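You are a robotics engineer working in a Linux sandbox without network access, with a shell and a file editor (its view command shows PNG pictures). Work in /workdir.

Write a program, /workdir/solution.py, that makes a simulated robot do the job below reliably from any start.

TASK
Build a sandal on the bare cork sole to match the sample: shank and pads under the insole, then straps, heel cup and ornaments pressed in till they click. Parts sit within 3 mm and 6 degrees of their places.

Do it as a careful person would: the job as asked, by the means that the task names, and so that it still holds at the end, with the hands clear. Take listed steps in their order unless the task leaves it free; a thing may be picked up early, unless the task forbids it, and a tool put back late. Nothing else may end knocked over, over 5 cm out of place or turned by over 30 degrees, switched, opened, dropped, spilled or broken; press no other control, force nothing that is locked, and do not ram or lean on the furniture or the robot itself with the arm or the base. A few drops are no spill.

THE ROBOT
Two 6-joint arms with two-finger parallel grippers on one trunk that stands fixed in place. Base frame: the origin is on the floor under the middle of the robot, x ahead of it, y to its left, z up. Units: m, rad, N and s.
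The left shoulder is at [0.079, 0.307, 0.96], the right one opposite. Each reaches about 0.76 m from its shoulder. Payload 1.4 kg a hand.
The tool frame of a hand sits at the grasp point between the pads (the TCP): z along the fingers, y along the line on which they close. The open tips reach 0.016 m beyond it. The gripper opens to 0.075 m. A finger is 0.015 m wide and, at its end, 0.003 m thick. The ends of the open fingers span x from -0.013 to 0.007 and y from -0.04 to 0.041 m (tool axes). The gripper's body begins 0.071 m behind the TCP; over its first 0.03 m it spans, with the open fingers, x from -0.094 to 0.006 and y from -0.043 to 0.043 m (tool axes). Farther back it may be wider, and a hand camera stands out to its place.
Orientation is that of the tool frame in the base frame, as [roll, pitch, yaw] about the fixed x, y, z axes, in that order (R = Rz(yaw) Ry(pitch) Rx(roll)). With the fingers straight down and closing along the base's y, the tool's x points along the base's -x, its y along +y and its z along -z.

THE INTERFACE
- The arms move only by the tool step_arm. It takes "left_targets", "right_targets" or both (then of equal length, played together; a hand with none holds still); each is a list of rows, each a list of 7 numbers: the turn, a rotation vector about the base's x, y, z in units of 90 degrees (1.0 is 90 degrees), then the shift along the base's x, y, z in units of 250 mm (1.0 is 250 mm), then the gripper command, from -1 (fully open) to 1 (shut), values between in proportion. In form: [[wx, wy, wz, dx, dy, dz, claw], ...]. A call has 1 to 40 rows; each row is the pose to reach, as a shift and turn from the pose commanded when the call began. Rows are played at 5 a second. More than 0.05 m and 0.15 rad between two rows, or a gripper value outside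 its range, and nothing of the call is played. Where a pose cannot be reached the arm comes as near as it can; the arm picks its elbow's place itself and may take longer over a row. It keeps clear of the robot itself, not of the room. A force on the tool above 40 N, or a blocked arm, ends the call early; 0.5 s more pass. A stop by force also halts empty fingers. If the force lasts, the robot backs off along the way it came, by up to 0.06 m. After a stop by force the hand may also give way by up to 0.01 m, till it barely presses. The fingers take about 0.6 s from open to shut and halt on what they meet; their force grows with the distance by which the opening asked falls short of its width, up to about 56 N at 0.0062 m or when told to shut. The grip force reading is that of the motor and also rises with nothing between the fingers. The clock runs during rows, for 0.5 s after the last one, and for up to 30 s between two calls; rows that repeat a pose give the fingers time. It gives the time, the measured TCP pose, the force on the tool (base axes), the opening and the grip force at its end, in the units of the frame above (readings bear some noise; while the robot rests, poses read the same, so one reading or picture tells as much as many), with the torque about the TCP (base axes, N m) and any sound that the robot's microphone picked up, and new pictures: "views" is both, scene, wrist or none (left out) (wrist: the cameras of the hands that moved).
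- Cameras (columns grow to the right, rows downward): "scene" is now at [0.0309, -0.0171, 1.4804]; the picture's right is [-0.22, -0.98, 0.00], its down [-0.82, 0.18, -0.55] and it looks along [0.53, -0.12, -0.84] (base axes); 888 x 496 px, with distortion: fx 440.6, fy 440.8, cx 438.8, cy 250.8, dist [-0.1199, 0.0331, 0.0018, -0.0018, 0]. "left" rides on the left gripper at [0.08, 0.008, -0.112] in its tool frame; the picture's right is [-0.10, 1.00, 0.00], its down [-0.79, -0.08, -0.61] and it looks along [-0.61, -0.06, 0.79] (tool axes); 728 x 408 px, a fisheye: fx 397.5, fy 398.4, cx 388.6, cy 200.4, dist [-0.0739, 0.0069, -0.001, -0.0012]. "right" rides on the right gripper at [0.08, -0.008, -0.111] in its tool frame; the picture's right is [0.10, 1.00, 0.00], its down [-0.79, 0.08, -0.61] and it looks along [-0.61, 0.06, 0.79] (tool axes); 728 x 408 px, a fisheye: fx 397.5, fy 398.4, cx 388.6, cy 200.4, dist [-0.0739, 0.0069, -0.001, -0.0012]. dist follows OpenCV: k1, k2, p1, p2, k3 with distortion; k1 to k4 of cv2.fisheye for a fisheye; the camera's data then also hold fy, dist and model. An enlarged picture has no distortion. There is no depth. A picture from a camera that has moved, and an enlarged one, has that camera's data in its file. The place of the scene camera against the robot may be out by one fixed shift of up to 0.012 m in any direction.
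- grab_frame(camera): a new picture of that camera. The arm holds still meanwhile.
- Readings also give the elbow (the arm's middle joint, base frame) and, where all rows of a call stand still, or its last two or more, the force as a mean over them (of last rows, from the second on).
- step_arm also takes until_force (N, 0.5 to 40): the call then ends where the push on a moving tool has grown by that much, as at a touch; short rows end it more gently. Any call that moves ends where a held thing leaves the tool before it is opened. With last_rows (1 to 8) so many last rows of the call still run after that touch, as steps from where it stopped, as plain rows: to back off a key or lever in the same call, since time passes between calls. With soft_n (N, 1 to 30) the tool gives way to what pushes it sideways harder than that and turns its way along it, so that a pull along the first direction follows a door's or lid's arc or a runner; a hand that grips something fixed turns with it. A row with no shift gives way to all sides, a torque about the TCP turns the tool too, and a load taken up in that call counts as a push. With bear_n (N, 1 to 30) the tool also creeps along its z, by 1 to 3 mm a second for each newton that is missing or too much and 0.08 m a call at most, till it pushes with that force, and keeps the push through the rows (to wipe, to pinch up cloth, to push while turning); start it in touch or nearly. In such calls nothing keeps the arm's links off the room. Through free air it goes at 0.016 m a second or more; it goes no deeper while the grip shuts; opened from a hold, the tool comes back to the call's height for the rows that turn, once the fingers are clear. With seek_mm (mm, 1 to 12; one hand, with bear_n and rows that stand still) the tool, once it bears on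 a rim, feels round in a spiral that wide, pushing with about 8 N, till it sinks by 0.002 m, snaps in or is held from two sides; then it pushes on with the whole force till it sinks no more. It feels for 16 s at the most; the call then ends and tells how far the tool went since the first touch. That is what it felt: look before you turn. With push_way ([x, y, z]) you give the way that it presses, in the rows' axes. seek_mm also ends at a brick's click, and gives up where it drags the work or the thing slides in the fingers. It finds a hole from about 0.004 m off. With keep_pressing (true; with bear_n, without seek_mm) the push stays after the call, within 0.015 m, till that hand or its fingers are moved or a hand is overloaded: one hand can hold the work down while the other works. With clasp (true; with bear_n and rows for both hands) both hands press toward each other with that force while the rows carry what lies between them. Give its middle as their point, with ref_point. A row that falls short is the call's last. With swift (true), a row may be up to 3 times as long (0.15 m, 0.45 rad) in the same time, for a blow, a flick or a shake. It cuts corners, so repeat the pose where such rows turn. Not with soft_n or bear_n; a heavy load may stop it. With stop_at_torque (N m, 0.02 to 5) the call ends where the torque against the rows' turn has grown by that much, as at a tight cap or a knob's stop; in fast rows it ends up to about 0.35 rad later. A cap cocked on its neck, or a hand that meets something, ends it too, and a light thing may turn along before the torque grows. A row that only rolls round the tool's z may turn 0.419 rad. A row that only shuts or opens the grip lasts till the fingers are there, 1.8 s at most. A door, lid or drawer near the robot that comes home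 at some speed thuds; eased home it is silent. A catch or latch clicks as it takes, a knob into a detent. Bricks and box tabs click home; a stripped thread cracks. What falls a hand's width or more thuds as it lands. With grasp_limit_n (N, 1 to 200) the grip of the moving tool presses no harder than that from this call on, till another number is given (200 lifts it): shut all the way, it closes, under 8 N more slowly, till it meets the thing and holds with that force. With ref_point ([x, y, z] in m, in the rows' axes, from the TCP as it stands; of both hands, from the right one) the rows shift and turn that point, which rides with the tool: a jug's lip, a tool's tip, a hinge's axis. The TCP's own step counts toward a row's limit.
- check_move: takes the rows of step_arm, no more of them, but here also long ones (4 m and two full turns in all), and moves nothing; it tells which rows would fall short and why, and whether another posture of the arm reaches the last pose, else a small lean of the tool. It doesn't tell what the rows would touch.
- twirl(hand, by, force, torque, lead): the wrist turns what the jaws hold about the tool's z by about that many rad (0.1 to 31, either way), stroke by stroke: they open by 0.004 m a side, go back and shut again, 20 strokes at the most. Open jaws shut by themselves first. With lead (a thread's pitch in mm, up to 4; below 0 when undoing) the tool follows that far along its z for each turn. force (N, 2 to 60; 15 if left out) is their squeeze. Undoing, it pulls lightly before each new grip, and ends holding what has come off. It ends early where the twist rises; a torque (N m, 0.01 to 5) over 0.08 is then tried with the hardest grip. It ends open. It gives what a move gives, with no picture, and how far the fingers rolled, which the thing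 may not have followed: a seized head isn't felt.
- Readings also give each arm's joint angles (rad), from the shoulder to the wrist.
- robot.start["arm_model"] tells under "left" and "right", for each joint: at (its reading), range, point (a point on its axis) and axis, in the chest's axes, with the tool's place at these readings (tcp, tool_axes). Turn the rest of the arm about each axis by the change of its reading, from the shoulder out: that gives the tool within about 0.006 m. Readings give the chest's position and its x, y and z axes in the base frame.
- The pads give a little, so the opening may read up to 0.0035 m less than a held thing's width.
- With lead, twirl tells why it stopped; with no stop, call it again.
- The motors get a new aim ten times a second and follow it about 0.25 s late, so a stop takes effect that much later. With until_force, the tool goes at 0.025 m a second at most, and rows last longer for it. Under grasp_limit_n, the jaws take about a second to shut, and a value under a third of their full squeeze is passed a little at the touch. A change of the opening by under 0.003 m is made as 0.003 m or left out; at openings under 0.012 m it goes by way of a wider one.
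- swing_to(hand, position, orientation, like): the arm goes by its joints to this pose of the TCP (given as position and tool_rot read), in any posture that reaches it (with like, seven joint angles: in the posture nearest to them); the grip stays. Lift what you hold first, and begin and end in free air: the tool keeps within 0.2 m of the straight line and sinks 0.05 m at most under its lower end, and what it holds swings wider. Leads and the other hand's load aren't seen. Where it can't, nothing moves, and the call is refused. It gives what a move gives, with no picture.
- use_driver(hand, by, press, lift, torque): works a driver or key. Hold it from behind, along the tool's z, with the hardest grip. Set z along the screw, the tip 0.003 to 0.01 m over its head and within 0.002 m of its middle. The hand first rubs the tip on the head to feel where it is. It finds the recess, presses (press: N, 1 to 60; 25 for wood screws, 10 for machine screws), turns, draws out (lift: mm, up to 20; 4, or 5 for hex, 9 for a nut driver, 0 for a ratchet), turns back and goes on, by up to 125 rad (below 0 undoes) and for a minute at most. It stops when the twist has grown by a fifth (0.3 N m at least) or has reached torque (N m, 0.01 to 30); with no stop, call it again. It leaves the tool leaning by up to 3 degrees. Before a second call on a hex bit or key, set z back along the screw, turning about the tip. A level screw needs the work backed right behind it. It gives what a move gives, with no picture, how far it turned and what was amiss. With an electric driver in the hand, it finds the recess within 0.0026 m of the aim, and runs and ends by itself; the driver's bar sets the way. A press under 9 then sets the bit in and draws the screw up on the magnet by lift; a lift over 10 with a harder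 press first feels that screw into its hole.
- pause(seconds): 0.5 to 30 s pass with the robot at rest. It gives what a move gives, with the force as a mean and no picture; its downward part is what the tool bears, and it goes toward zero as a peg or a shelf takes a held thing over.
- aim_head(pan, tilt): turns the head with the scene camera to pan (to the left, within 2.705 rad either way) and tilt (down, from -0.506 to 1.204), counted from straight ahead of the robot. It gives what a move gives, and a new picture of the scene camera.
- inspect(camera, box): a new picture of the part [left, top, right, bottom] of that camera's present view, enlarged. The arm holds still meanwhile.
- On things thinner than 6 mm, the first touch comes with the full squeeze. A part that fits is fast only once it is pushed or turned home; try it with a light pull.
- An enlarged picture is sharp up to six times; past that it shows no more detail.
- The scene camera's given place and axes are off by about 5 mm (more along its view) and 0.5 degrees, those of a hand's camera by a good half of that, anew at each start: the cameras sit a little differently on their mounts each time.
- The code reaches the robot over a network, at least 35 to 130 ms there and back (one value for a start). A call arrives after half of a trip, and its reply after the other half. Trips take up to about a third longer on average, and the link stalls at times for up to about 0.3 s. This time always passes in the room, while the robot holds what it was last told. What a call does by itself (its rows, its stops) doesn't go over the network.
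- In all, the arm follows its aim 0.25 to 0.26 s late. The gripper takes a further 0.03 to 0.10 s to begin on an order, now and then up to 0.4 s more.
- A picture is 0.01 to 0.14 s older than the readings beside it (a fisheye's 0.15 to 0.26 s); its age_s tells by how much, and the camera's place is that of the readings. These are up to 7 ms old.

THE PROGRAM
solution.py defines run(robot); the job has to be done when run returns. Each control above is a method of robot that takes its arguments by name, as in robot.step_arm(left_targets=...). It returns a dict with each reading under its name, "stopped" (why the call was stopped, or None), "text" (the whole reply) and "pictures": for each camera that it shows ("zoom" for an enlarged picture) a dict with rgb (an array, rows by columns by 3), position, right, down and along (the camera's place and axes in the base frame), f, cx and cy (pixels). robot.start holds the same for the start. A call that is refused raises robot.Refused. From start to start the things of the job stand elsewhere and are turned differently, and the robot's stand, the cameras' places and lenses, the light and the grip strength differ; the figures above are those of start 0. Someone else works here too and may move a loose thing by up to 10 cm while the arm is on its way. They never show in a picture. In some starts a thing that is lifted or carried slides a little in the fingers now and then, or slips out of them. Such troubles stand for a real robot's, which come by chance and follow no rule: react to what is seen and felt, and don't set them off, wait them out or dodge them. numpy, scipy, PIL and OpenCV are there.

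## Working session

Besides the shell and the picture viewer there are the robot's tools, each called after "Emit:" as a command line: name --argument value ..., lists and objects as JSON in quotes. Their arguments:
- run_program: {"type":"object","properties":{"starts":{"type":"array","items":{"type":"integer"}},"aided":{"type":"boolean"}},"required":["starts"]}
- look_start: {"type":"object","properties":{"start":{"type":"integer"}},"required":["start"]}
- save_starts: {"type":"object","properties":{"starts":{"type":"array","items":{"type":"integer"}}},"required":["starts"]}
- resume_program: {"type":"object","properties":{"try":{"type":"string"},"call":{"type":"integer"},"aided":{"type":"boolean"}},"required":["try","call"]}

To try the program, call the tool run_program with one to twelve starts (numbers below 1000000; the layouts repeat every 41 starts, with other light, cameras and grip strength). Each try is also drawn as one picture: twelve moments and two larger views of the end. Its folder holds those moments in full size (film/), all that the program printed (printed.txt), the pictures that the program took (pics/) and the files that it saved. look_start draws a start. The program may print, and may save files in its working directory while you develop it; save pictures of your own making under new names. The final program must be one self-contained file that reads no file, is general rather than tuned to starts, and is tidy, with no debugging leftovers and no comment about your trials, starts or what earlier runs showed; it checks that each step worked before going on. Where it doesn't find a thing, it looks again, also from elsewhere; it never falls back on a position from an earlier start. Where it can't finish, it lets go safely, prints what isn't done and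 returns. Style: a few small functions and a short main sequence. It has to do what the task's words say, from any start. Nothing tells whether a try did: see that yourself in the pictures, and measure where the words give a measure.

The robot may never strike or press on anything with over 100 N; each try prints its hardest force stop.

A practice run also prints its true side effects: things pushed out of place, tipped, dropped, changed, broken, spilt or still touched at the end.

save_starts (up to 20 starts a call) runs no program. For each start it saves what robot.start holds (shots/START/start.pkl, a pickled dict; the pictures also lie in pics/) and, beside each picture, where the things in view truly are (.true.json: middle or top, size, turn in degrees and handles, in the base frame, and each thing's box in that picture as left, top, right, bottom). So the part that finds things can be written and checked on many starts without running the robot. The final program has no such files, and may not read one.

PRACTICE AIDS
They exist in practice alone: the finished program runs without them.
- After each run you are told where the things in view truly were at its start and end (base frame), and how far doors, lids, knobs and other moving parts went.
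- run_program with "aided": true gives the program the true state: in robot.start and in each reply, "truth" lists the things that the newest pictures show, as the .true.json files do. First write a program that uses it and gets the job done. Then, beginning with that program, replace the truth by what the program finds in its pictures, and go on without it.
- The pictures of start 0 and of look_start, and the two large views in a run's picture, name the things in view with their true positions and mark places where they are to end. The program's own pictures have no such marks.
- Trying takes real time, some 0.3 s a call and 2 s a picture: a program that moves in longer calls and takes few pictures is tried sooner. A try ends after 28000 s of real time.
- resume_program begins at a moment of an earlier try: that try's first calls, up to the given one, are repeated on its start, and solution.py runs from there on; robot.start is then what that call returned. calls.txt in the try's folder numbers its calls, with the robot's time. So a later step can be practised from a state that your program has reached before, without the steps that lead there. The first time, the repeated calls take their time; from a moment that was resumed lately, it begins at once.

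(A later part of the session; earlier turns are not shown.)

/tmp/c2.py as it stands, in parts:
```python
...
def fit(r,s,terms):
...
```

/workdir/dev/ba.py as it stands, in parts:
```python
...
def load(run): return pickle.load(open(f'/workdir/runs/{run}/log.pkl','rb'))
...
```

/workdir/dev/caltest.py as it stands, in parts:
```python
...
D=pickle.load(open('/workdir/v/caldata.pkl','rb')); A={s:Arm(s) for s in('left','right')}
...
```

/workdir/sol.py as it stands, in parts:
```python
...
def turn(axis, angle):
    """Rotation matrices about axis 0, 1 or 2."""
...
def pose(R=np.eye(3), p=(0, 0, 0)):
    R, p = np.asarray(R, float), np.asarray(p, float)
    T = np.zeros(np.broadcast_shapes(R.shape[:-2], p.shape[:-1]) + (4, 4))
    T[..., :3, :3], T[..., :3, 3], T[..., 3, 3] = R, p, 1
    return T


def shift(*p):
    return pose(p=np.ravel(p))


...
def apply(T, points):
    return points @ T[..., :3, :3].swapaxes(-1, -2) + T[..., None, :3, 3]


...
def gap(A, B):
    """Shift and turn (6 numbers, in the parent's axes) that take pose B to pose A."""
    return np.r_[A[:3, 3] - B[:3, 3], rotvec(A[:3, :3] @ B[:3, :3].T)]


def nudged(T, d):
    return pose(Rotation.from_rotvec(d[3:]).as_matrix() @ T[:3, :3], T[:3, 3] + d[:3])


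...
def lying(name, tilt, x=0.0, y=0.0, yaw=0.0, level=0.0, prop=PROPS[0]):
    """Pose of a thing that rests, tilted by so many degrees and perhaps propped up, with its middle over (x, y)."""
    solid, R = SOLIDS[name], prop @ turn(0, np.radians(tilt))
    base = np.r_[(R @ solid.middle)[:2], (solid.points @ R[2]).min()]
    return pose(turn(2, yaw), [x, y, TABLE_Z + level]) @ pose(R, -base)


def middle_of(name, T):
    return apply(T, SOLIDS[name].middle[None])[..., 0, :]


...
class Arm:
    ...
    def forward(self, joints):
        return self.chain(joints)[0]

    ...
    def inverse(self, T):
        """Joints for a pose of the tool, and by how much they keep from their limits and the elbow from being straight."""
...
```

```bash
cd /workdir/dev && cat > /tmp/c3.py <<'E'
import sys; sys.path[:0]=['/workdir/dev','/tmp']
from c2 import *
for n in ['059_start21','058_start44','058_start16','059_start22','055_start8','059_start17','057_start4','058_start45','057_start0','058_start41']:
    L0=pickle.load(open(f'/workdir/runs/{n}/log.pkl','rb'))[0]
    print(n,L0['chest position'],np.round(L0['chest axes'],3).tolist()[0],[L0['arm_model'][s][0]['point'] if isinstance(L0['arm_model'][s],list) else L0['arm_model'][s]['joints'][0]['point'] for s in A])
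    for s in A:
        x,a,b=fit(D[n],s,['base']); print('    ',s[0],'off',x[:6]*57.3,'base mm',x[6:9]*300,'deg',x[9:12]*57.3,round(a,1),round(b,1))
E
timeout 550 python3 /tmp/c3.py | cut -c1-250
```

```text
Traceback (most recent call last):
  File "/tmp/c3.py", line 2, in <module>
    from c2 import *
  File "/workdir/dev/c2.py", line 2, in <module>
    K=pickle.load(open(f'/workdir/v/cal_{sys.argv[1]}.pkl','rb')); A={h:Arm(h) for h in('left','right')}; np.set_printoptions(precision=2)
                                         ~~~~~~~~^^^
IndexError: list index out of range
```

```bash
cd /workdir/dev && cp /tmp/c2.py calfit.py && sed -i 's/from c2 import/from calfit import/' /tmp/c3.py && python3 -c "
import pickle; L0=pickle.load(open('/workdir/runs/059_start21/log.pkl','rb'))[0]; print(str(L0['arm_model'])[:700])"; timeout 550 python3 /tmp/c3.py | cut -c1-250
```

```text
{'left': {'at': [0.55135, 0.28397, 0.0, 1.55771, 1.29818, 1.56294, 0.54472], 'range': [[-2.58309, 3.01942], [-1.53589, 2.05949], [0.0, 0.0], [0.03491, 3.05433], [-1.53589, 1.53589], [0.03491, 3.10669], [-2.05949, 2.05949]], 'point': [[0.06, 0.3, -0.0409], [0.077, 0.2895, 0.0], [0.077, 0.2895, 0.0], [0.14, 0.2508, 0.2534], [0.3548, 0.1187, 0.2457], [0.3885, 0.0979, 0.1718], [0.3548, 0.1184, 0.1364]], 'axis': [[0.0, 0.0, -1.0], [0.5239, 0.8518, 0.0], [0.0, 0.0, 0.0], [0.5239, 0.8518, 0.0], [0.5239, 0.8518, 0.0], [0.8518, -0.5239, 0.0018], [0.0026, 0.0077, 1.0]], 'slides': [False, False, False, False, False, False, False], 'tcp': [0.3105, 0.1176, 0.0055], 'tool_axes': [[-1.0, 0.0066, 0.0025], [Traceback (most recent call last):
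  File "/tmp/c3.py", line 5, in <module>
    print(n,L0['chest position'],np.round(L0['chest axes'],3).tolist()[0],[L0['arm_model'][s][0]['point'] if isinstance(L0['arm_model'][s],list) else L0['arm_model'][s]['joints'][0]['point'] for s in A])
                                                                                                                                                      ~~~~~~~~~~~~~~~~~~^^^^^^^^^^
KeyError: 'joints'
```

```bash
cd /workdir/dev && cat > /tmp/c3.py <<'E'
import sys; sys.path[:0]=['/workdir/dev']
from calfit import *
for n in ['059_start21','058_start44','058_start16','059_start22','055_start8','059_start17','057_start4','058_start45','057_start0','058_start41']:
    L0=pickle.load(open(f'/workdir/runs/{n}/log.pkl','rb'))[0]
    print(n,L0['chest position'],[L0['arm_model'][s]['point'][0] for s in A])
    for s in A:
        x,a,b=fit(D[n],s,['base']); print('    ',s[0],'off',x[:6]*57.3,'base mm',x[6:9]*300,'deg',x[9:12]*57.3,round(a,1),round(b,1))
E
timeout 550 python3 /tmp/c3.py | cut -c1-250
```

```text
059_start21 [-0.0001, 0.0002, 0.9598] [[0.06, 0.3, -0.0409], [0.06, -0.3, -0.0409]]
     l off [ 0.2  0.   0.4 -2.  -1.5 -1.1] base mm [-6.6  2.7  3.6] deg [ 0.1 -0.1  0.2] 0.8 0.8
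     r off [0.4 0.3 1.5 5.9 0.4 2.7] base mm [32.7 -7.7  2.5] deg [0.3 0.1 0.4] 0.7 1.4
058_start44 [-0.0, 0.0002, 0.9599] [[0.06, 0.3, -0.0409], [0.06, -0.3, -0.0409]]
     l off [-0.1  0.9 -0.1 -2.8 -0.1  1.9] base mm [-12.7   0.7   3. ] deg [ 0.  -0.8 -0.1] 0.8 0.8
     r off [ 0.3 -0.1  0.9  2.5  0.1  2.4] base mm [13.1 -3.8 -4.1] deg [-0.3 -0.9  0.3] 0.8 2.1
058_start16 [0.0001, -0.0001, 0.9599] [[0.06, 0.3, -0.0409], [0.06, -0.3, -0.0409]]
     l off [-0.2  0.3  0.4 -0.8  2.   1.2] base mm [-2.4 -3.3  2. ] deg [-0.  -0.5 -0.2] 0.8 1.1
     r off [-0.   1.4  0.3 -6.1  1.5 -2.9] base mm [-21.9  -4.4   6. ] deg [ 0.3 -1.2 -0. ] 0.9 1.5
059_start22 [0.0001, -0.0001, 0.9599] [[0.06, 0.3, -0.0409], [0.06, -0.3, -0.0409]]
     l off [-0.2  0.2  0.7  1.1 -0.2 -4. ] base mm [7.9 6.6 3.2] deg [ 0.2 -0.3 -0.2] 0.6 1.2
     r off [-0.3 -0.6  0.2 -2.5  1.4  1.9] base mm [-11.   -1.6   6.2] deg [-0.   0.9 -0.3] 0.6 2.3
055_start8 [0.0, 0.0001, 0.9599] [[0.06, 0.3, -0.0409], [0.06, -0.3, -0.0409]]
     l off [ 0.   0.7  0.1  1.8 -0.9  3.8] base mm [ 8.2  1.4 -3.3] deg [ 0.1 -1.1  0. ] 0.7 1.2
     r off [ 0.1  0.8 -0.7 -2.5 -0.1 -4.2] base mm [-14.7   1.2   0.8] deg [ 0.  -0.7  0.1] 1.0 0.9
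059_start17 [0.0, -0.0, 0.9601] [[0.06, 0.3, -0.0409], [0.06, -0.3, -0.0409]]
     l off [ 0.5  0.5 -0.3 -3.4 -2.7 -4.3] base mm [-16.3   5.6  -0.1] deg [-0.  -0.9  0.5] 1.1 1.9
     r off [-0.  -0.2 -0.4 -1.8 -0.  -2.4] base mm [-9.7 -0.8  5. ] deg [-0.9  0.3 -0. ] 0.5 2.7
057_start4 [0.0001, 0.0001, 0.96] [[0.06, 0.3, -0.0409], [0.06, -0.3, -0.0409]]
     l off [-0.3  0.9 -0.   0.5  1.4 -1.7] base mm [2.  2.5 0.7] deg [-0.  -0.9 -0.3] 1.0 1.6
     r off [ 0.2  0.5  0.2 -3.7 -0.8  3.6] base mm [-13.5  -4.    5.1] deg [-0.2 -0.3  0.2] 0.8 2.1
058_start45 [-0.0001, -0.0, 0.96] [[0.06, 0.3, -0.0409], [0.06, -0.3, -0.0409]]
     l off [-0.3  0.6  0.2  0.1  1.4 -1.6] base mm [1.6 1.8 1.6] deg [ 0.1 -0.7 -0.3] 0.7 1.7
     r off [ 0.1  0.1  0.  -3.7 -0.7  4.1] base mm [-15.7  -2.7   5.6] deg [-0.9 -0.1  0.1] 0.6 2.2
057_start0 [0.0, 0.0001, 0.9602] [[0.06, 0.3, -0.0409], [0.06, -0.3, -0.0409]]
     l off [ 0.   0.8  0.1  3.6 -0.4 -1.4] base mm [13.2  3.8 -0.1] deg [ 0.1 -0.7  0. ] 0.4 0.9
     r off [-0.4  0.9  0.3  1.   2.  -3.1] base mm [3.7 2.6 2.6] deg [-0.2 -0.7 -0.4] 0.7 1.2
058_start41 [-0.0001, -0.0, 0.9602] [[0.06, 0.3, -0.0409], [0.06, -0.3, -0.0409]]
     l off [ 0.1  1.4 -0.4  3.6 -0.5 -1.4] base mm [11.   3.7  1.7] deg [ 0.2 -0.7  0.1] 0.5 0.9
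     r off [-0.4  1.   0.9  0.5  2.  -2.7] base mm [4.5 2.  4.2] deg [-0.1 -0.9 -0.4] 0.7 1.3
```

```bash
cd /workdir/dev && cat > /tmp/c4.py <<'E'
import sys; sys.path[:0]=['/workdir/dev']
from calfit import *
def fit2(r,s):
    a=A[s]; t=r['truesole']; S=lying('sole',0,*t['centre'][:2],np.radians(t['yaw']))
    cal=[c for c in r['cal'] if c[0]==s]; lat=[c for c in r['later'] if c[0]==s]
    Jc,Sc=np.array([c[1] for c in cal]),np.array([c[2] for c in cal]); Jl,Pl,Cl=(np.array([c[k] for c in lat]) for k in(1,2,3))
    def cam(J,x): return shift(x[6:9])@a.forward(J+x[:6])@r['mounts'][s]
    def err(x):
        Sx=nudged(S,np.r_[0,0,0,0,0,x[-1]])
        g=[gap(T,Sx)/[1e-3,1e-3,1e-3,.005,.005,.005] for T in cam(Jc,x)@Sc]
        e=(apply(cam(Jl,x),Pl[:,None])[:,0]-Cl)/1.5e-3 if len(lat) else []
        return np.r_[np.ravel(g),np.ravel(e),x[:-1]/.05,x[-1]/.005]
    x=least_squares(err,np.zeros(10),loss='soft_l1',f_scale=2).x; e=err(x)
    return x,np.sqrt(np.mean(e[:len(cal)*6]**2)),np.sqrt(np.mean(np.minimum(e[len(cal)*6:-len(x)]**2,25)))*1.5
X={}
for n in D:
    L0=pickle.load(open(f'/workdir/runs/{n}/log.pkl','rb'))[0]
    for s in A:
        x,a,b=fit2(D[n],s); T=pose(Rotation.from_euler('xyz',L0[s+'_tool_rot']).as_matrix(),L0[s+'_position']); j=A[s].inverse(T)[0]
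        X[n,s]=(x,j,a,b)
pickle.dump(X,open('/workdir/v/calX.pkl','wb'))
for s in A:
    V=[v for k,v in X.items() if k[1]==s]; x=np.array([v[0] for v in V])
    print(s,'res',np.mean([v[2] for v in V]),np.nanmean([v[3] for v in V]),'mean',x.mean(0)[:6]*57.3,x.mean(0)[6:9]*1e3,'sd',x.std(0)[:6]*57.3,x.std(0)[6:9]*1e3)
    tcp=lambda q,x:A[s].forward(q+x[:6])[:3,3]+x[6:9]-A[s].forward(q)[:3,3]
    E=np.array([tcp(v[1],v[0]) for v in V])*1e3; print('  at start pose',E.mean(0),E.std(0))
    f=lambda q:np.r_[(lambda E:E-E.mean(0))(np.array([tcp(q,v[0]) for v in V])).ravel()*1e3,(q-[0,.5,1.6,1.,0,0])*3]
    q=least_squares(f,np.array([0,.5,1.6,1.,0,0])).x; E=np.array([tcp(q,v[0]) for v in V])*1e3; print('  best',q*57.3,A[s].forward(q)[:3,3]*1e3,A[s].forward(q)[:3,2],E.mean(0),E.std(0))
E
timeout 550 python3 /tmp/c4.py | cut -c1-250
```

```text
left res 1.1995960197087865 1.3451926265198513 mean [-0.2  0.2  0.6  0.9  0.3 -0.6] [7.  2.4 2.8] sd [0.4 0.3 0.7 2.4 1.3 2.7] [8.8 2.5 2.5]
  at start pose [1.9 3.8 0.6] [1.5 4.9 1.1]
  best [ 2.2 25.7 97.7 56.4  3.  -3.7] [388.6 318.5 872.8] [ 0.   0.1 -1. ] [0.1 1.5 1. ] [0.9 1.2 0.8]
right res 0.9054786834710917 1.8304241888614452 mean [-0.   0.2  0.5 -0.2  0.5 -0. ] [ 1.7 -2.3  3.2] sd [0.5 0.4 0.7 2.6 1.3 2.4] [11.2  2.7  2.3]
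  at start pose [ 0.4 -2.8  1.1] [2.4 5.8 1. ]
  best [ 1.3 35.5 80.1 62.5  4.9 -2.2] [ 444.  -278.7  882.1] [ 0.   0.1 -1. ] [-0.1 -1.1  0.9] [1.5 1.3 0.8]
```

```bash
cd /workdir/dev && cat > caltest2.py <<'E'
from caltest import *
Q0=np.array([0,.53,1.55,1.05,0,0])
def solve(r,sp=(1e-3,1e-3,1e-3,.005,.005,.003),po=(.008,.007,.013,.045,.025,.045),pb=.002,ps=(.012,.012,.01),loss='soft_l1',mo=(0,.004,.01,0,0,0)):
    guess=r['guess']
    sole=lambda x: shift(*x[18:20],0)@guess@pose(turn(2,x[20]))
    def fk(x):
        out={}
        for s,v in zip(A,x[:18].reshape(2,9)):
            b=v[6:]+(A[s].forward(Q0)-A[s].forward(Q0+v[:6]+mo))[:3,3]
            out[s]=(v[:6]+mo,b)
        return out
    def errors(x):
        o=fk(x)
        g=[gap(shift(o[s][1])@A[s].forward(j+o[s][0])@r['mounts'][s]@seen,sole(x)) for s,j,seen in r['cal']]
        return np.r_[np.ravel(g),x]/np.r_[list(sp)*len(g),po,[pb]*3,po,[pb]*3,ps]
    x=least_squares(errors,np.zeros(21),loss=loss,f_scale=2,x_scale=np.r_[po,[pb]*3,po,[pb]*3,ps]).x
    return fk(x),sole(x),errors(x)
def score(r,o,S):
    fr=(middle_of('sole',S)-r['truesole']['centre'])*[1,1,0]
    return np.array([apply(shift(o[s][1])@A[s].forward(j+o[s][0])@r['mounts'][s],p[None])[0]-c-fr for s,j,p,c,w,n in r['later']])*1e3,fr*1e3
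def ev(verbose=False,**k):
    W=[];FR=[];Y=[];RES=[]
    for name,r in D.items():
        o,S,x=solve(r,**k); e,fr=score(r,o,S); yaw=lambda T:(np.degrees(np.arctan2(T[1,0],T[0,0]))-r['truesole']['yaw']+180)%360-180
        W.append([np.percentile(np.hypot(*e[:,:2].T),97),np.percentile(np.abs(e[:,2]),97),np.abs(e[:,0]+fr[0]).max()]); FR.append(fr[:2]); Y.append(yaw(S)); RES.append(x[:-21].reshape(-1,6).std(0))
        if verbose: print(name,f'yaw {yaw(S):.1f}','frame',fr[:2],'worst',np.array(W[-1]),RES[-1])
    W=np.array(W); print(k,'mean',W.mean(0),'max',W.max(0),'yaw rms %.2f'%np.sqrt(np.mean(np.square(Y))),'frame rms',np.sqrt(np.mean(np.square(FR),0)),'res',np.mean(RES,0),flush=True)
if __name__=='__main__':
    ev(); ev(pb=1e-5); ev(pb=1e-5,mo=(0,)*6); ev(pb=1e-5,mo=(0,)*6,po=(.01,.01,.01,.04,.04,.04)); ev(pb=1e-5,mo=(0,)*6,po=(.01,.01,.01,.04,.04,.04),sp=(.0015,)*3+(.005,)*3); ev(pb=.001,mo=(0,)*6,po=(.01,.01,.01,.04,.04,.04),sp=(.0015,)*3+(.005,)*3)
E
timeout 550 python3 caltest2.py | cut -c1-280
```

```text
{} mean [7.3 3.7 5.9] max [13.8  5.8  8.8] yaw rms 0.32 frame rms [2.9 0.9] res [1.1 0.8 0.9 0.7 0.7 0.7]
{'pb': 1e-05} mean [7.5 3.7 6.8] max [13.8  6.1 10.6] yaw rms 0.33 frame rms [3.3 0.7] res [1.2 1.2 1.3 0.6 0.8 0.8]
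{'pb': 1e-05, 'mo': (0, 0, 0, 0, 0, 0)} mean [7.4 3.8 6.7] max [13.9  6.1 10.1] yaw rms 0.33 frame rms [3.3 0.7] res [1.2 1.2 1.3 0.6 0.8 0.8]
{'pb': 1e-05, 'mo': (0, 0, 0, 0, 0, 0), 'po': (0.01, 0.01, 0.01, 0.04, 0.04, 0.04)} mean [7.4 3.8 6.7] max [14.2  6.4  9.6] yaw rms 0.33 frame rms [3.4 0.8] res [1.2 1.2 1.3 0.6 0.8 0.8]
{'pb': 1e-05, 'mo': (0, 0, 0, 0, 0, 0), 'po': (0.01, 0.01, 0.01, 0.04, 0.04, 0.04), 'sp': (0.0015, 0.0015, 0.0015, 0.005, 0.005, 0.005)} mean [7.4 3.8 6.4] max [15.   5.9  9. ] yaw rms 0.33 frame rms [3.2 0.7] res [0.8 0.9 1.  0.6 0.7 0.5]
{'pb': 0.001, 'mo': (0, 0, 0, 0, 0, 0), 'po': (0.01, 0.01, 0.01, 0.04, 0.04, 0.04), 'sp': (0.0015, 0.0015, 0.0015, 0.005, 0.005, 0.005)} mean [7.2 3.6 6. ] max [14.9  5.7  8.2] yaw rms 0.32 frame rms [3.  0.8] res [0.8 0.7 0.8 0.6 0.6 0.5]
```

```bash
cd /workdir && wc -l src/* && cat src/10_geom.py src/50_arm.py
```

```text
   219 src/10_geom.py
   193 src/20_models.py
   188 src/30_vision.py
   229 src/40_find.py
   192 src/50_arm.py
   350 src/60_plan.py
   274 src/70_bench.py
   131 src/80_work.py
   233 src/85_fit.py
    79 src/90_main.py
  2088 total
import contextlib
import copy
import functools
import itertools

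import cv2
import numpy as np
from scipy import ndimage, sparse
from scipy.interpolate import CubicSpline
from scipy.optimize import least_squares
from scipy.spatial.transform import Rotation

MM = 0.001
UP = np.array([0.0, 0.0, 1.0])


# ---------------------------------------------------------------- geometry

def turn(axis, angle):
    """Rotation matrices about axis 0, 1 or 2."""
    angle = np.asarray(angle, float)
    i, j = (axis + 1) % 3, (axis + 2) % 3
    R = np.zeros(angle.shape + (3, 3))
    R[..., axis, axis] = 1
    R[..., i, i] = R[..., j, j] = np.cos(angle)
    R[..., j, i] = np.sin(angle)
    R[..., i, j] = -np.sin(angle)
    return R


def pose(R=np.eye(3), p=(0, 0, 0)):
    R, p = np.asarray(R, float), np.asarray(p, float)
    T = np.zeros(np.broadcast_shapes(R.shape[:-2], p.shape[:-1]) + (4, 4))
    T[..., :3, :3], T[..., :3, 3], T[..., 3, 3] = R, p, 1
    return T


def shift(*p):
    return pose(p=np.ravel(p))


def backed(tool, by):
    return tool @ shift(0, 0, -by)


def raised(T, by):
    return shift(0, 0, by) @ T


def inv(T):
    Rt = T[..., :3, :3].swapaxes(-1, -2)
    return pose(Rt, -(Rt @ T[..., :3, 3:])[..., 0])


def apply(T, points):
    return points @ T[..., :3, :3].swapaxes(-1, -2) + T[..., None, :3, 3]


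def unit(v):
    return v / (np.linalg.norm(v, axis=-1, keepdims=True) + 1e-12)


def few(points):
    return points[::max(1, len(points) // 150)]


def rotvec(R):
    return Rotation.from_matrix(R[..., :3, :3]).as_rotvec()


def gap(A, B):
    """Shift and turn (6 numbers, in the parent's axes) that take pose B to pose A."""
    return np.r_[A[:3, 3] - B[:3, 3], rotvec(A[:3, :3] @ B[:3, :3].T)]


def nudged(T, d):
    return pose(Rotation.from_rotvec(d[3:]).as_matrix() @ T[:3, :3], T[:3, 3] + d[:3])


# ---------------------------------------------------------------- solids

(TABLE, LEATHER, CORK, PIT, BLACK, BEIGE, WOOD, GOLD, SILVER, STEEL, BLUE, GREEN, FINGER, SHADE, CARD, THREAD,
 MIRROR) = range(17)
TONES = np.array([
    (0, 0, 0), (-0.26, 0.52, 0.21), (-0.12, 0.29, 0.21), (-0.2, 0.29, 0.2), (-0.47, 0.1, 0.02), (0.04, 0.08, 0.08),
    (-0.15, 0.24, 0.2), (-0.16, 0.28, 0.65), (-0.02, -0.05, -0.1), (-0.08, -0.07, -0.14), (-0.11, -0.84, -0.5),
    (-0.14, -0.58, 0.54), (-0.36, -0.04, -0.13), (-0.41, 0.52, 0.29), (0.11, -0.035, -0.07), (0.05, 0.03, 0),
    (-0.03, 0, 0)], np.float32)


def area_vector(loop):
    return np.cross(loop, np.roll(loop, -1, axis=0)).sum(0) / 2


def loft(rings, material, caps=True):
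    """Faces of the solid that runs through these rings of points (mm)."""
    rings = np.asarray(rings, float)
    sides = np.stack([rings[:-1], np.roll(rings[:-1], -1, 1), np.roll(rings[1:], -1, 1), rings[1:]], 2)
    loops = list(sides.reshape(-1, 4, 3)) + [rings[0][::-1], rings[-1]]
    way = 1 if sum(area_vector(loop) @ loop.mean(0) for loop in loops) > 0 else -1
    return [(material, [loop[::way]]) for loop in (loops if caps else loops[:-2])]


def level(outline, z):
    return np.c_[outline, np.full(len(outline), z)]


def prism(outline, low, high, material, caps=True):
    return loft([level(outline, low), level(outline, high)], material, caps)


def pit(outline, low, high, material):
    """Walls of a hollow."""
    return [(material, [loop[::-1]]) for _, (loop,) in prism(outline, low, high, material, caps=False)]


def flat(outline, z, material, holes=()):
    loop = level(outline, z)
    return [(material, [loop[::1 if area_vector(loop)[2] > 0 else -1]] + [level(h, z) for h in holes])]


def oblong(w, h, x=0, y=0, r=0, steps=4):
    corners = np.array([[1, 1], [-1, 1], [-1, -1], [1, -1]]) * [w / 2 - r, h / 2 - r] + [x, y]
    if not r:
        return corners
    a = (np.arange(4)[:, None] + np.linspace(0, 1, steps + 1)) * np.pi / 2
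    return (corners[:, None] + r * np.stack([np.cos(a), np.sin(a)], -1)).reshape(-1, 2)


def circle(r, x=0, y=0, n=24):
    a = np.arange(n) * 2 * np.pi / n
    return np.c_[x + r * np.cos(a), y + r * np.sin(a)]


def lathe(profile, material, n=24, x=0):
    return loft([level(circle(r, x, 0, n), z) for r, z in profile], material)


def curve(points, count):
    """A smooth line through the points."""
    run = np.r_[0, np.cumsum(np.linalg.norm(np.diff(points, axis=0), axis=1))]
    return CubicSpline(run, points)(np.interp(np.linspace(0, len(run) - 1, count), np.arange(len(run)), run))


def moved(faces, T):
    return [(m, [loop @ T[:3, :3].T + T[:3, 3] / MM for loop in loops]) for m, loops in faces]


def loop_normals(loop):
    return unit(np.roll(loop, -1, 0) - np.roll(loop, 1, 0))[:, ::-1] * [1, -1]


def normals_of(line):
    d = unit(np.gradient(line[:, :2], axis=0))
    return np.c_[d[:, 1], -d[:, 0]]


class Solid:
    """Flat faces with their colours, and the edges where they meet."""

    def __init__(self, faces):
        self.faces = faces
        self.material = np.array([m for m, _ in faces])
        self.normal = unit(np.array([area_vector(loops[0]) for _, loops in faces]))
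        self.anchor = np.array([loops[0].mean(0) for _, loops in faces]) * MM
        loops = [(f, loop) for f, (_, ls) in enumerate(faces) for loop in ls]
        ends = np.concatenate([np.stack([loop, np.roll(loop, -1, 0)], 1) for _, loop in loops])
        owner = np.concatenate([np.full(len(loop), f) for f, loop in loops])
        ids = np.unique(ends.reshape(-1, 3).round(4) + 0.0, axis=0, return_inverse=True)[1].reshape(-1, 2)
        _, self.first, edge = np.unique(np.sort(ids, 1), axis=0, return_index=True, return_inverse=True)
        self.ends = ends[self.first] * MM
        self.sides = np.stack([owner[self.first]] * 2, 1)
        self.sides[edge.ravel(), 1] = owner
        self.rims = sparse.csr_matrix((np.ones(len(owner), np.float32), (owner, edge.ravel())))
        a, b = self.sides.T
        self.sharp = (a == b) | (self.material[a] != self.material[b]) | ((self.normal[a] * self.normal[b]).sum(1) < 0.8)
        self.points = np.unique(self.ends.reshape(-1, 3), axis=0)
        self.low, self.high = self.points.min(0), self.points.max(0)
        self.middle = (self.low + self.high) / 2
        self.radius = np.linalg.norm(self.points - self.middle, axis=1).max()

    def skin(self):
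        """Points on the surface, about a millimetre apart, and their materials."""
        points, materials = [], []
        for (material, loops), n in zip(self.faces, self.normal):
            u = unit(loops[0][1] - loops[0][0])
            axes = np.stack([u, np.cross(n, u)])
            plane = [(loop - loops[0][0]) @ axes.T for loop in loops]
            low, size = plane[0].min(0), np.ptp(plane[0], axis=0) + 1e-6
            cells = np.ceil(size).astype(int)
            mask = cv2.fillPoly(np.zeros(cells[::-1] + 1, np.uint8),
                                [np.rint((p - low) / size * cells).astype(np.int32) for p in plane], 1)
            points.append((np.argwhere(mask)[:, ::-1] * size / cells + low) @ axes + loops[0][0])
            materials.append(np.full(len(points[-1]), material))
        points = np.concatenate(points)
        keep = np.unique(np.rint(points / 0.9).astype(int) @ [1, 1000, 1000000], return_index=True)[1]
        return points[keep] * MM, np.concatenate(materials)[keep]

    def hit(self, T, rays):
        """Depth and face met by each ray (x, y at depth 1) of a camera in whose frame this lies at T."""
        depth, face = np.full(len(rays), np.inf), np.full(len(rays), -1)
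        ends = apply(T, self.ends)
        if ends[..., 2].max() < 0.02:
            return depth, face
        ends = (ends[..., :2] / np.maximum(ends[..., 2:], 0.005)).astype(np.float32)
        near = np.flatnonzero(((rays >= ends.min((0, 1))) & (rays <= ends.max((0, 1)))).all(1))
        (x0, y0), (x1, y1) = ends.transpose(1, 2, 0)[..., None]
        x, y = rays[near].T.astype(np.float32)
        crossed = ((y0 > y) != (y1 > y)) & (((x1 - x0) * (y - y0) > (y1 - y0) * (x - x0)) == (y1 > y0))
        normal = self.normal @ T[:3, :3].T
        offset = (normal * apply(T, self.anchor)).sum(1)
        front = np.flatnonzero(offset < 0)
        f, r = np.nonzero((self.rims[front] @ crossed.astype(np.float32)).astype(np.int8) & 1)
        f, r = front[f], near[r]
        z = np.abs(offset[f] / ((normal[f, :2] * rays[r]).sum(1) + normal[f, 2] + 1e-12))
        order = np.argsort(-z)
        depth[r[order]], face[r[order]] = z[order], f[order]
        return depth, face


# ---------------------------------------------------------------- the arms

UPPER_ARM, FOREARM, FOREARM_BEND, WRIST = 0.264, np.hypot(0.245, 0.06), np.arctan2(0.06, 0.245), 0.074
WRIST_TO_TCP = np.array([0.044, 0, 0.1663])
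JOINT_LIMITS = np.array([[-1.7, -1.536, 0.035, -1.536, -1.536, -2.059], [1.7, 2.059, 3.054, 1.536, 1.536, 2.059]])
LAGS = np.outer([-1, 1], [5, 15, 10, 8, 8, 6]) * 1e-3
STIFFNESS = np.array([80, 80, 80, 10, 10, 10.0])
TUCKED = np.array([0, -0.55, 2.0, 1.45, 0, 0])
OPEN = 75
CLICKS = {"snap": 1, "pop": -1}


class Trouble(Exception):
    """A step did not go as planned."""


class Missing(Trouble):
    """A thing was looked for everywhere in vain."""


MISHAPS = (Trouble, ValueError, IndexError, cv2.error)


class Arm:
    """Joints: base yaw, shoulder, elbow, wrist pitch, wrist yaw and roll."""

    def __init__(self, side):
        self.side, self.outward = side, 1 if side == "left" else -1
        self.base = np.array([0.06, 0.3 * self.outward, 0.96])

    def chain(self, joints):
        """The tool's pose, and a point on each joint's axis, and those axes."""
        yaw, shoulder, elbow, pitch, swing, roll = np.moveaxis(joints, -1, 0)
        heading, slope = turn(2, yaw), shoulder + elbow - np.pi / 2
        rises = np.stack([0 * yaw, np.pi / 2 - shoulder, FOREARM_BEND - slope, -slope - pitch], -1)[..., None]
        links = (np.cos(rises) * heading[..., None, :, 0] + np.sin(rises) * UP) * [[0.02], [UPPER_ARM], [FOREARM], [WRIST]]
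        points = self.base + np.concatenate([0 * links[..., :1, :], links, 0 * links[..., :1, :]], -2).cumsum(-2)
        pitched = heading @ turn(1, slope + pitch)
        R = pitched @ turn(2, swing) @ turn(0, roll) @ turn(1, np.pi / 2)
        axes = np.stack([heading[..., 2], *[heading[..., 1]] * 3, pitched[..., 2], R[..., 2]], -2)
        return pose(R, points[..., 5, :] + R @ WRIST_TO_TCP), points, axes

    def forward(self, joints):
        return self.chain(joints)[0]

    def jacobian(self, joints, point):
        _, points, axes = self.chain(joints)
        return np.c_[np.cross(axes, point - points), axes].T

    def inverse(self, T):
        """Joints for a pose of the tool, and by how much they keep from their limits and the elbow from being straight."""
        R = T[..., :3, :3]
        x, y, z = np.moveaxis(T[..., :3, 3] - R @ WRIST_TO_TCP - self.base, -1, 0)
        yaw = np.arctan2(y, x)
        M = turn(2, -yaw) @ R @ turn(1, -np.pi / 2)
        down = np.arctan2(-M[..., 2, 0], M[..., 0, 0])
        r, z = np.hypot(x, y) - 0.02 - WRIST * np.cos(down), z + WRIST * np.sin(down)
        d = np.hypot(r, z)
        shoulder = np.arctan2(r, z) - np.arccos(np.clip((UPPER_ARM ** 2 + d ** 2 - FOREARM ** 2) / (2 * UPPER_ARM * d), -1, 1))
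        slope = FOREARM_BEND - np.arctan2(z - UPPER_ARM * np.cos(shoulder), r - UPPER_ARM * np.sin(shoulder))
        joints = np.stack([yaw, shoulder, slope - shoulder + np.pi / 2, down - slope,
                           np.arcsin(np.clip(M[..., 1, 0], -1, 1)), np.arctan2(-M[..., 1, 2], M[..., 1, 1])], -1)
        room = np.minimum(joints - JOINT_LIMITS[0], JOINT_LIMITS[1] - joints).min(-1)
        return joints, np.minimum(room, joints[..., 2] - FOREARM_BEND - 0.27)


class Rig:
    """The robot's controls. Keeps the latest readings, and the sounds of parts that snap in or pop out."""

    def __init__(self, robot):
        self.robot, self.readings, self.clicks = robot, dict(robot.start), []

    def __call__(self, control, **arguments):
        try:
            reply = getattr(self.robot, control)(**arguments)
        except self.robot.Refused as refusal:
            raise Trouble(f"the robot refused: {refusal}") from refusal
        self.readings.update(reply)
        self.clicks += [CLICKS[sound] for sound in reply.get("heard", "").split(", ") if sound in CLICKS]
        return reply

    def clicked(self, since):
        """Whether the last that was heard, after so many clicks, was a part snapping home."""
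        return self.clicks[since:][-1:] == [1]


class Hand(Arm):
    """Moves one arm. Its joints truly stand at their readings plus offsets, which its camera finds."""

    def __init__(self, rig, side):
        super().__init__(side)
        self.rig, self.offsets, self.opening = rig, np.zeros(6), OPEN
        self.aim, self.lags = self.joints, LAGS
        self.held = self.grasp = self.hold = self.origin = None
        self.tried, self.failed = [], []
        self.lens = rig.readings["pictures"][side]
        self.mount = inv(self.read_pose) @ Picture(self.lens).T

    def reading(self, name):
        return self.rig.readings[f"{self.side}_{name}"]

    @property
    def width(self):
        return self.reading("width") / MM

    @property
    def read_pose(self):
        return pose(Rotation.from_euler("xyz", self.reading("tool_rot")).as_matrix(), self.reading("position"))

    @property
    def joints(self):
        yaw, shoulder, _, elbow, pitch, swing, roll = self.reading("joint angles")
        rough = np.array([-yaw * self.outward, shoulder, elbow, pitch, (swing - np.pi / 2) * self.outward, -roll * self.outward])
        T, weights = self.forward(rough), np.repeat([7, 0.7], 3)
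        A = self.jacobian(rough, T[:3, 3]) * weights[:, None]
        return rough + self.offsets + np.linalg.solve(A.T @ A + np.eye(6), A.T @ (weights * gap(self.read_pose, T)))

    @property
    def tool(self):
        return self.forward(self.joints)

    def synchronise(self):
        """Makes the commanded pose a known one."""
        T = self.read_pose
        self.aim = self.inverse(T)[0]
        self.rig("swing_to", hand=self.side, position=T[:3, 3].tolist(), orientation=list(self.reading("tool_rot")))

    def rows_to(self, corners, pace):
        """Joint positions along straight lines from the present aim through these, at most pace metres apart."""
        path = [self.aim + self.offsets]
        for corner in corners:
            tools = self.forward(np.linspace(path[-1], corner, 11))
            steps = inv(tools[:-1]) @ tools[1:]
            size = np.linalg.norm(np.r_[steps[:, :3, 3], 0.32 * rotvec(steps)], axis=1).max()
            path += list(np.linspace(path[-1], corner, int(10 * size / pace) + 2)[1:])
        return path[1:]

    def play(self, path, **options):
        """Commands these joint positions, in rows that are short enough; tells whether that went without a stop."""
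        path = [np.clip(joints - self.offsets, *JOINT_LIMITS + [[0.01], [-0.01]]) + self.offsets for joints in path]
        while path := self.rows_to(path, 0.046):
            aims, path = np.array(path[:20]) - self.offsets, path[20:]
            start, claw = self.forward(self.aim), 1 - 2 * self.opening / OPEN
            steps = [gap(T, start) for T in self.forward(aims)]
            rows = [np.r_[d[3:] / (np.pi / 2), d[:3] / 0.25, claw].tolist() for d in steps]
            reply, self.aim = self.rig("step_arm", **{f"{self.side}_targets": rows}, **options), aims[-1]
            if reply["stopped"] or "out of reach" in reply["text"]:
                self.synchronise()
            if "left the tool" in reply["text"]:
                raise Trouble("it slipped out of the fingers")
            if reply["stopped"]:
                return False
        return True

    def go(self, *corners, pace=0.04, free=True):
        """Moves through these joint positions, aiming past the last for a moment by as much as the joints trail."""
        sense = np.clip((corners[-1] - (corners[-2] if len(corners) > 1 else self.joints)) / 0.001, -1, 1)
        shares = (1 + np.outer([-1, 1], sense)) / 2
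        path = self.rows_to([*corners[:-1], corners[-1] + (shares * self.lags).sum(0)], pace)
        if not self.play(path + path[-1:] * 2 + [corners[-1] + self.lags.mean(0)]):
            raise Trouble("the arm was stopped")
        short = (corners[-1] - self.joints) * np.abs(sense) * free
        if np.abs(short).max() > 0.08:
            self.play(self.rows_to([self.joints - 0.3 * short], pace))
            raise Trouble("the arm is held up")
        self.lags = np.clip(self.lags + (0.3 + 0.4 * shares) * short, LAGS - 0.014, LAGS + 0.014)

    def reach(self, *tools, free=True):
        """Moves the tool through these poses nearby."""
        self.go(*self.inverse(np.array(tools))[0], pace=0.01 if free else 0.004, free=free)

    def grip(self, opening, **options):
        self.opening = opening
        return self.play([self.aim + self.offsets] * 2, **options)

    def push(self, tool, point, force, rows=2):
        """Aims so far past a pose of the tool that it bears with this force on a point."""
        joints = self.inverse(tool)[0]
        aim = joints + self.lags.mean(0) + np.array(force) @ self.jacobian(joints, point)[:3] / STIFFNESS
        self.play(list(np.linspace(self.aim + self.offsets, aim, rows + 1)[1:]) + [aim] * 2)

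    def look(self, points):
        """An enlarged picture that takes in these points, as far as they lie in the clear part of the view."""
        eye = self.tool @ self.mount
        pixels = np.clip(raw_pixels(self.lens, apply(inv(eye), points)), (120, 15), (660, 300))
        low, high = pixels.min(0) - 14, pixels.max(0) + 14
        side = np.clip((high - low).max(), 130, 400)
        corner = np.clip((low + high - side) / 2, 0, np.array(self.lens["rgb"].shape[1::-1]) - side)
        shot = self.rig("inspect", camera=self.side, box=np.r_[corner, corner + side].astype(int).tolist())["pictures"]["zoom"]
        return Picture(shot, eye)
```

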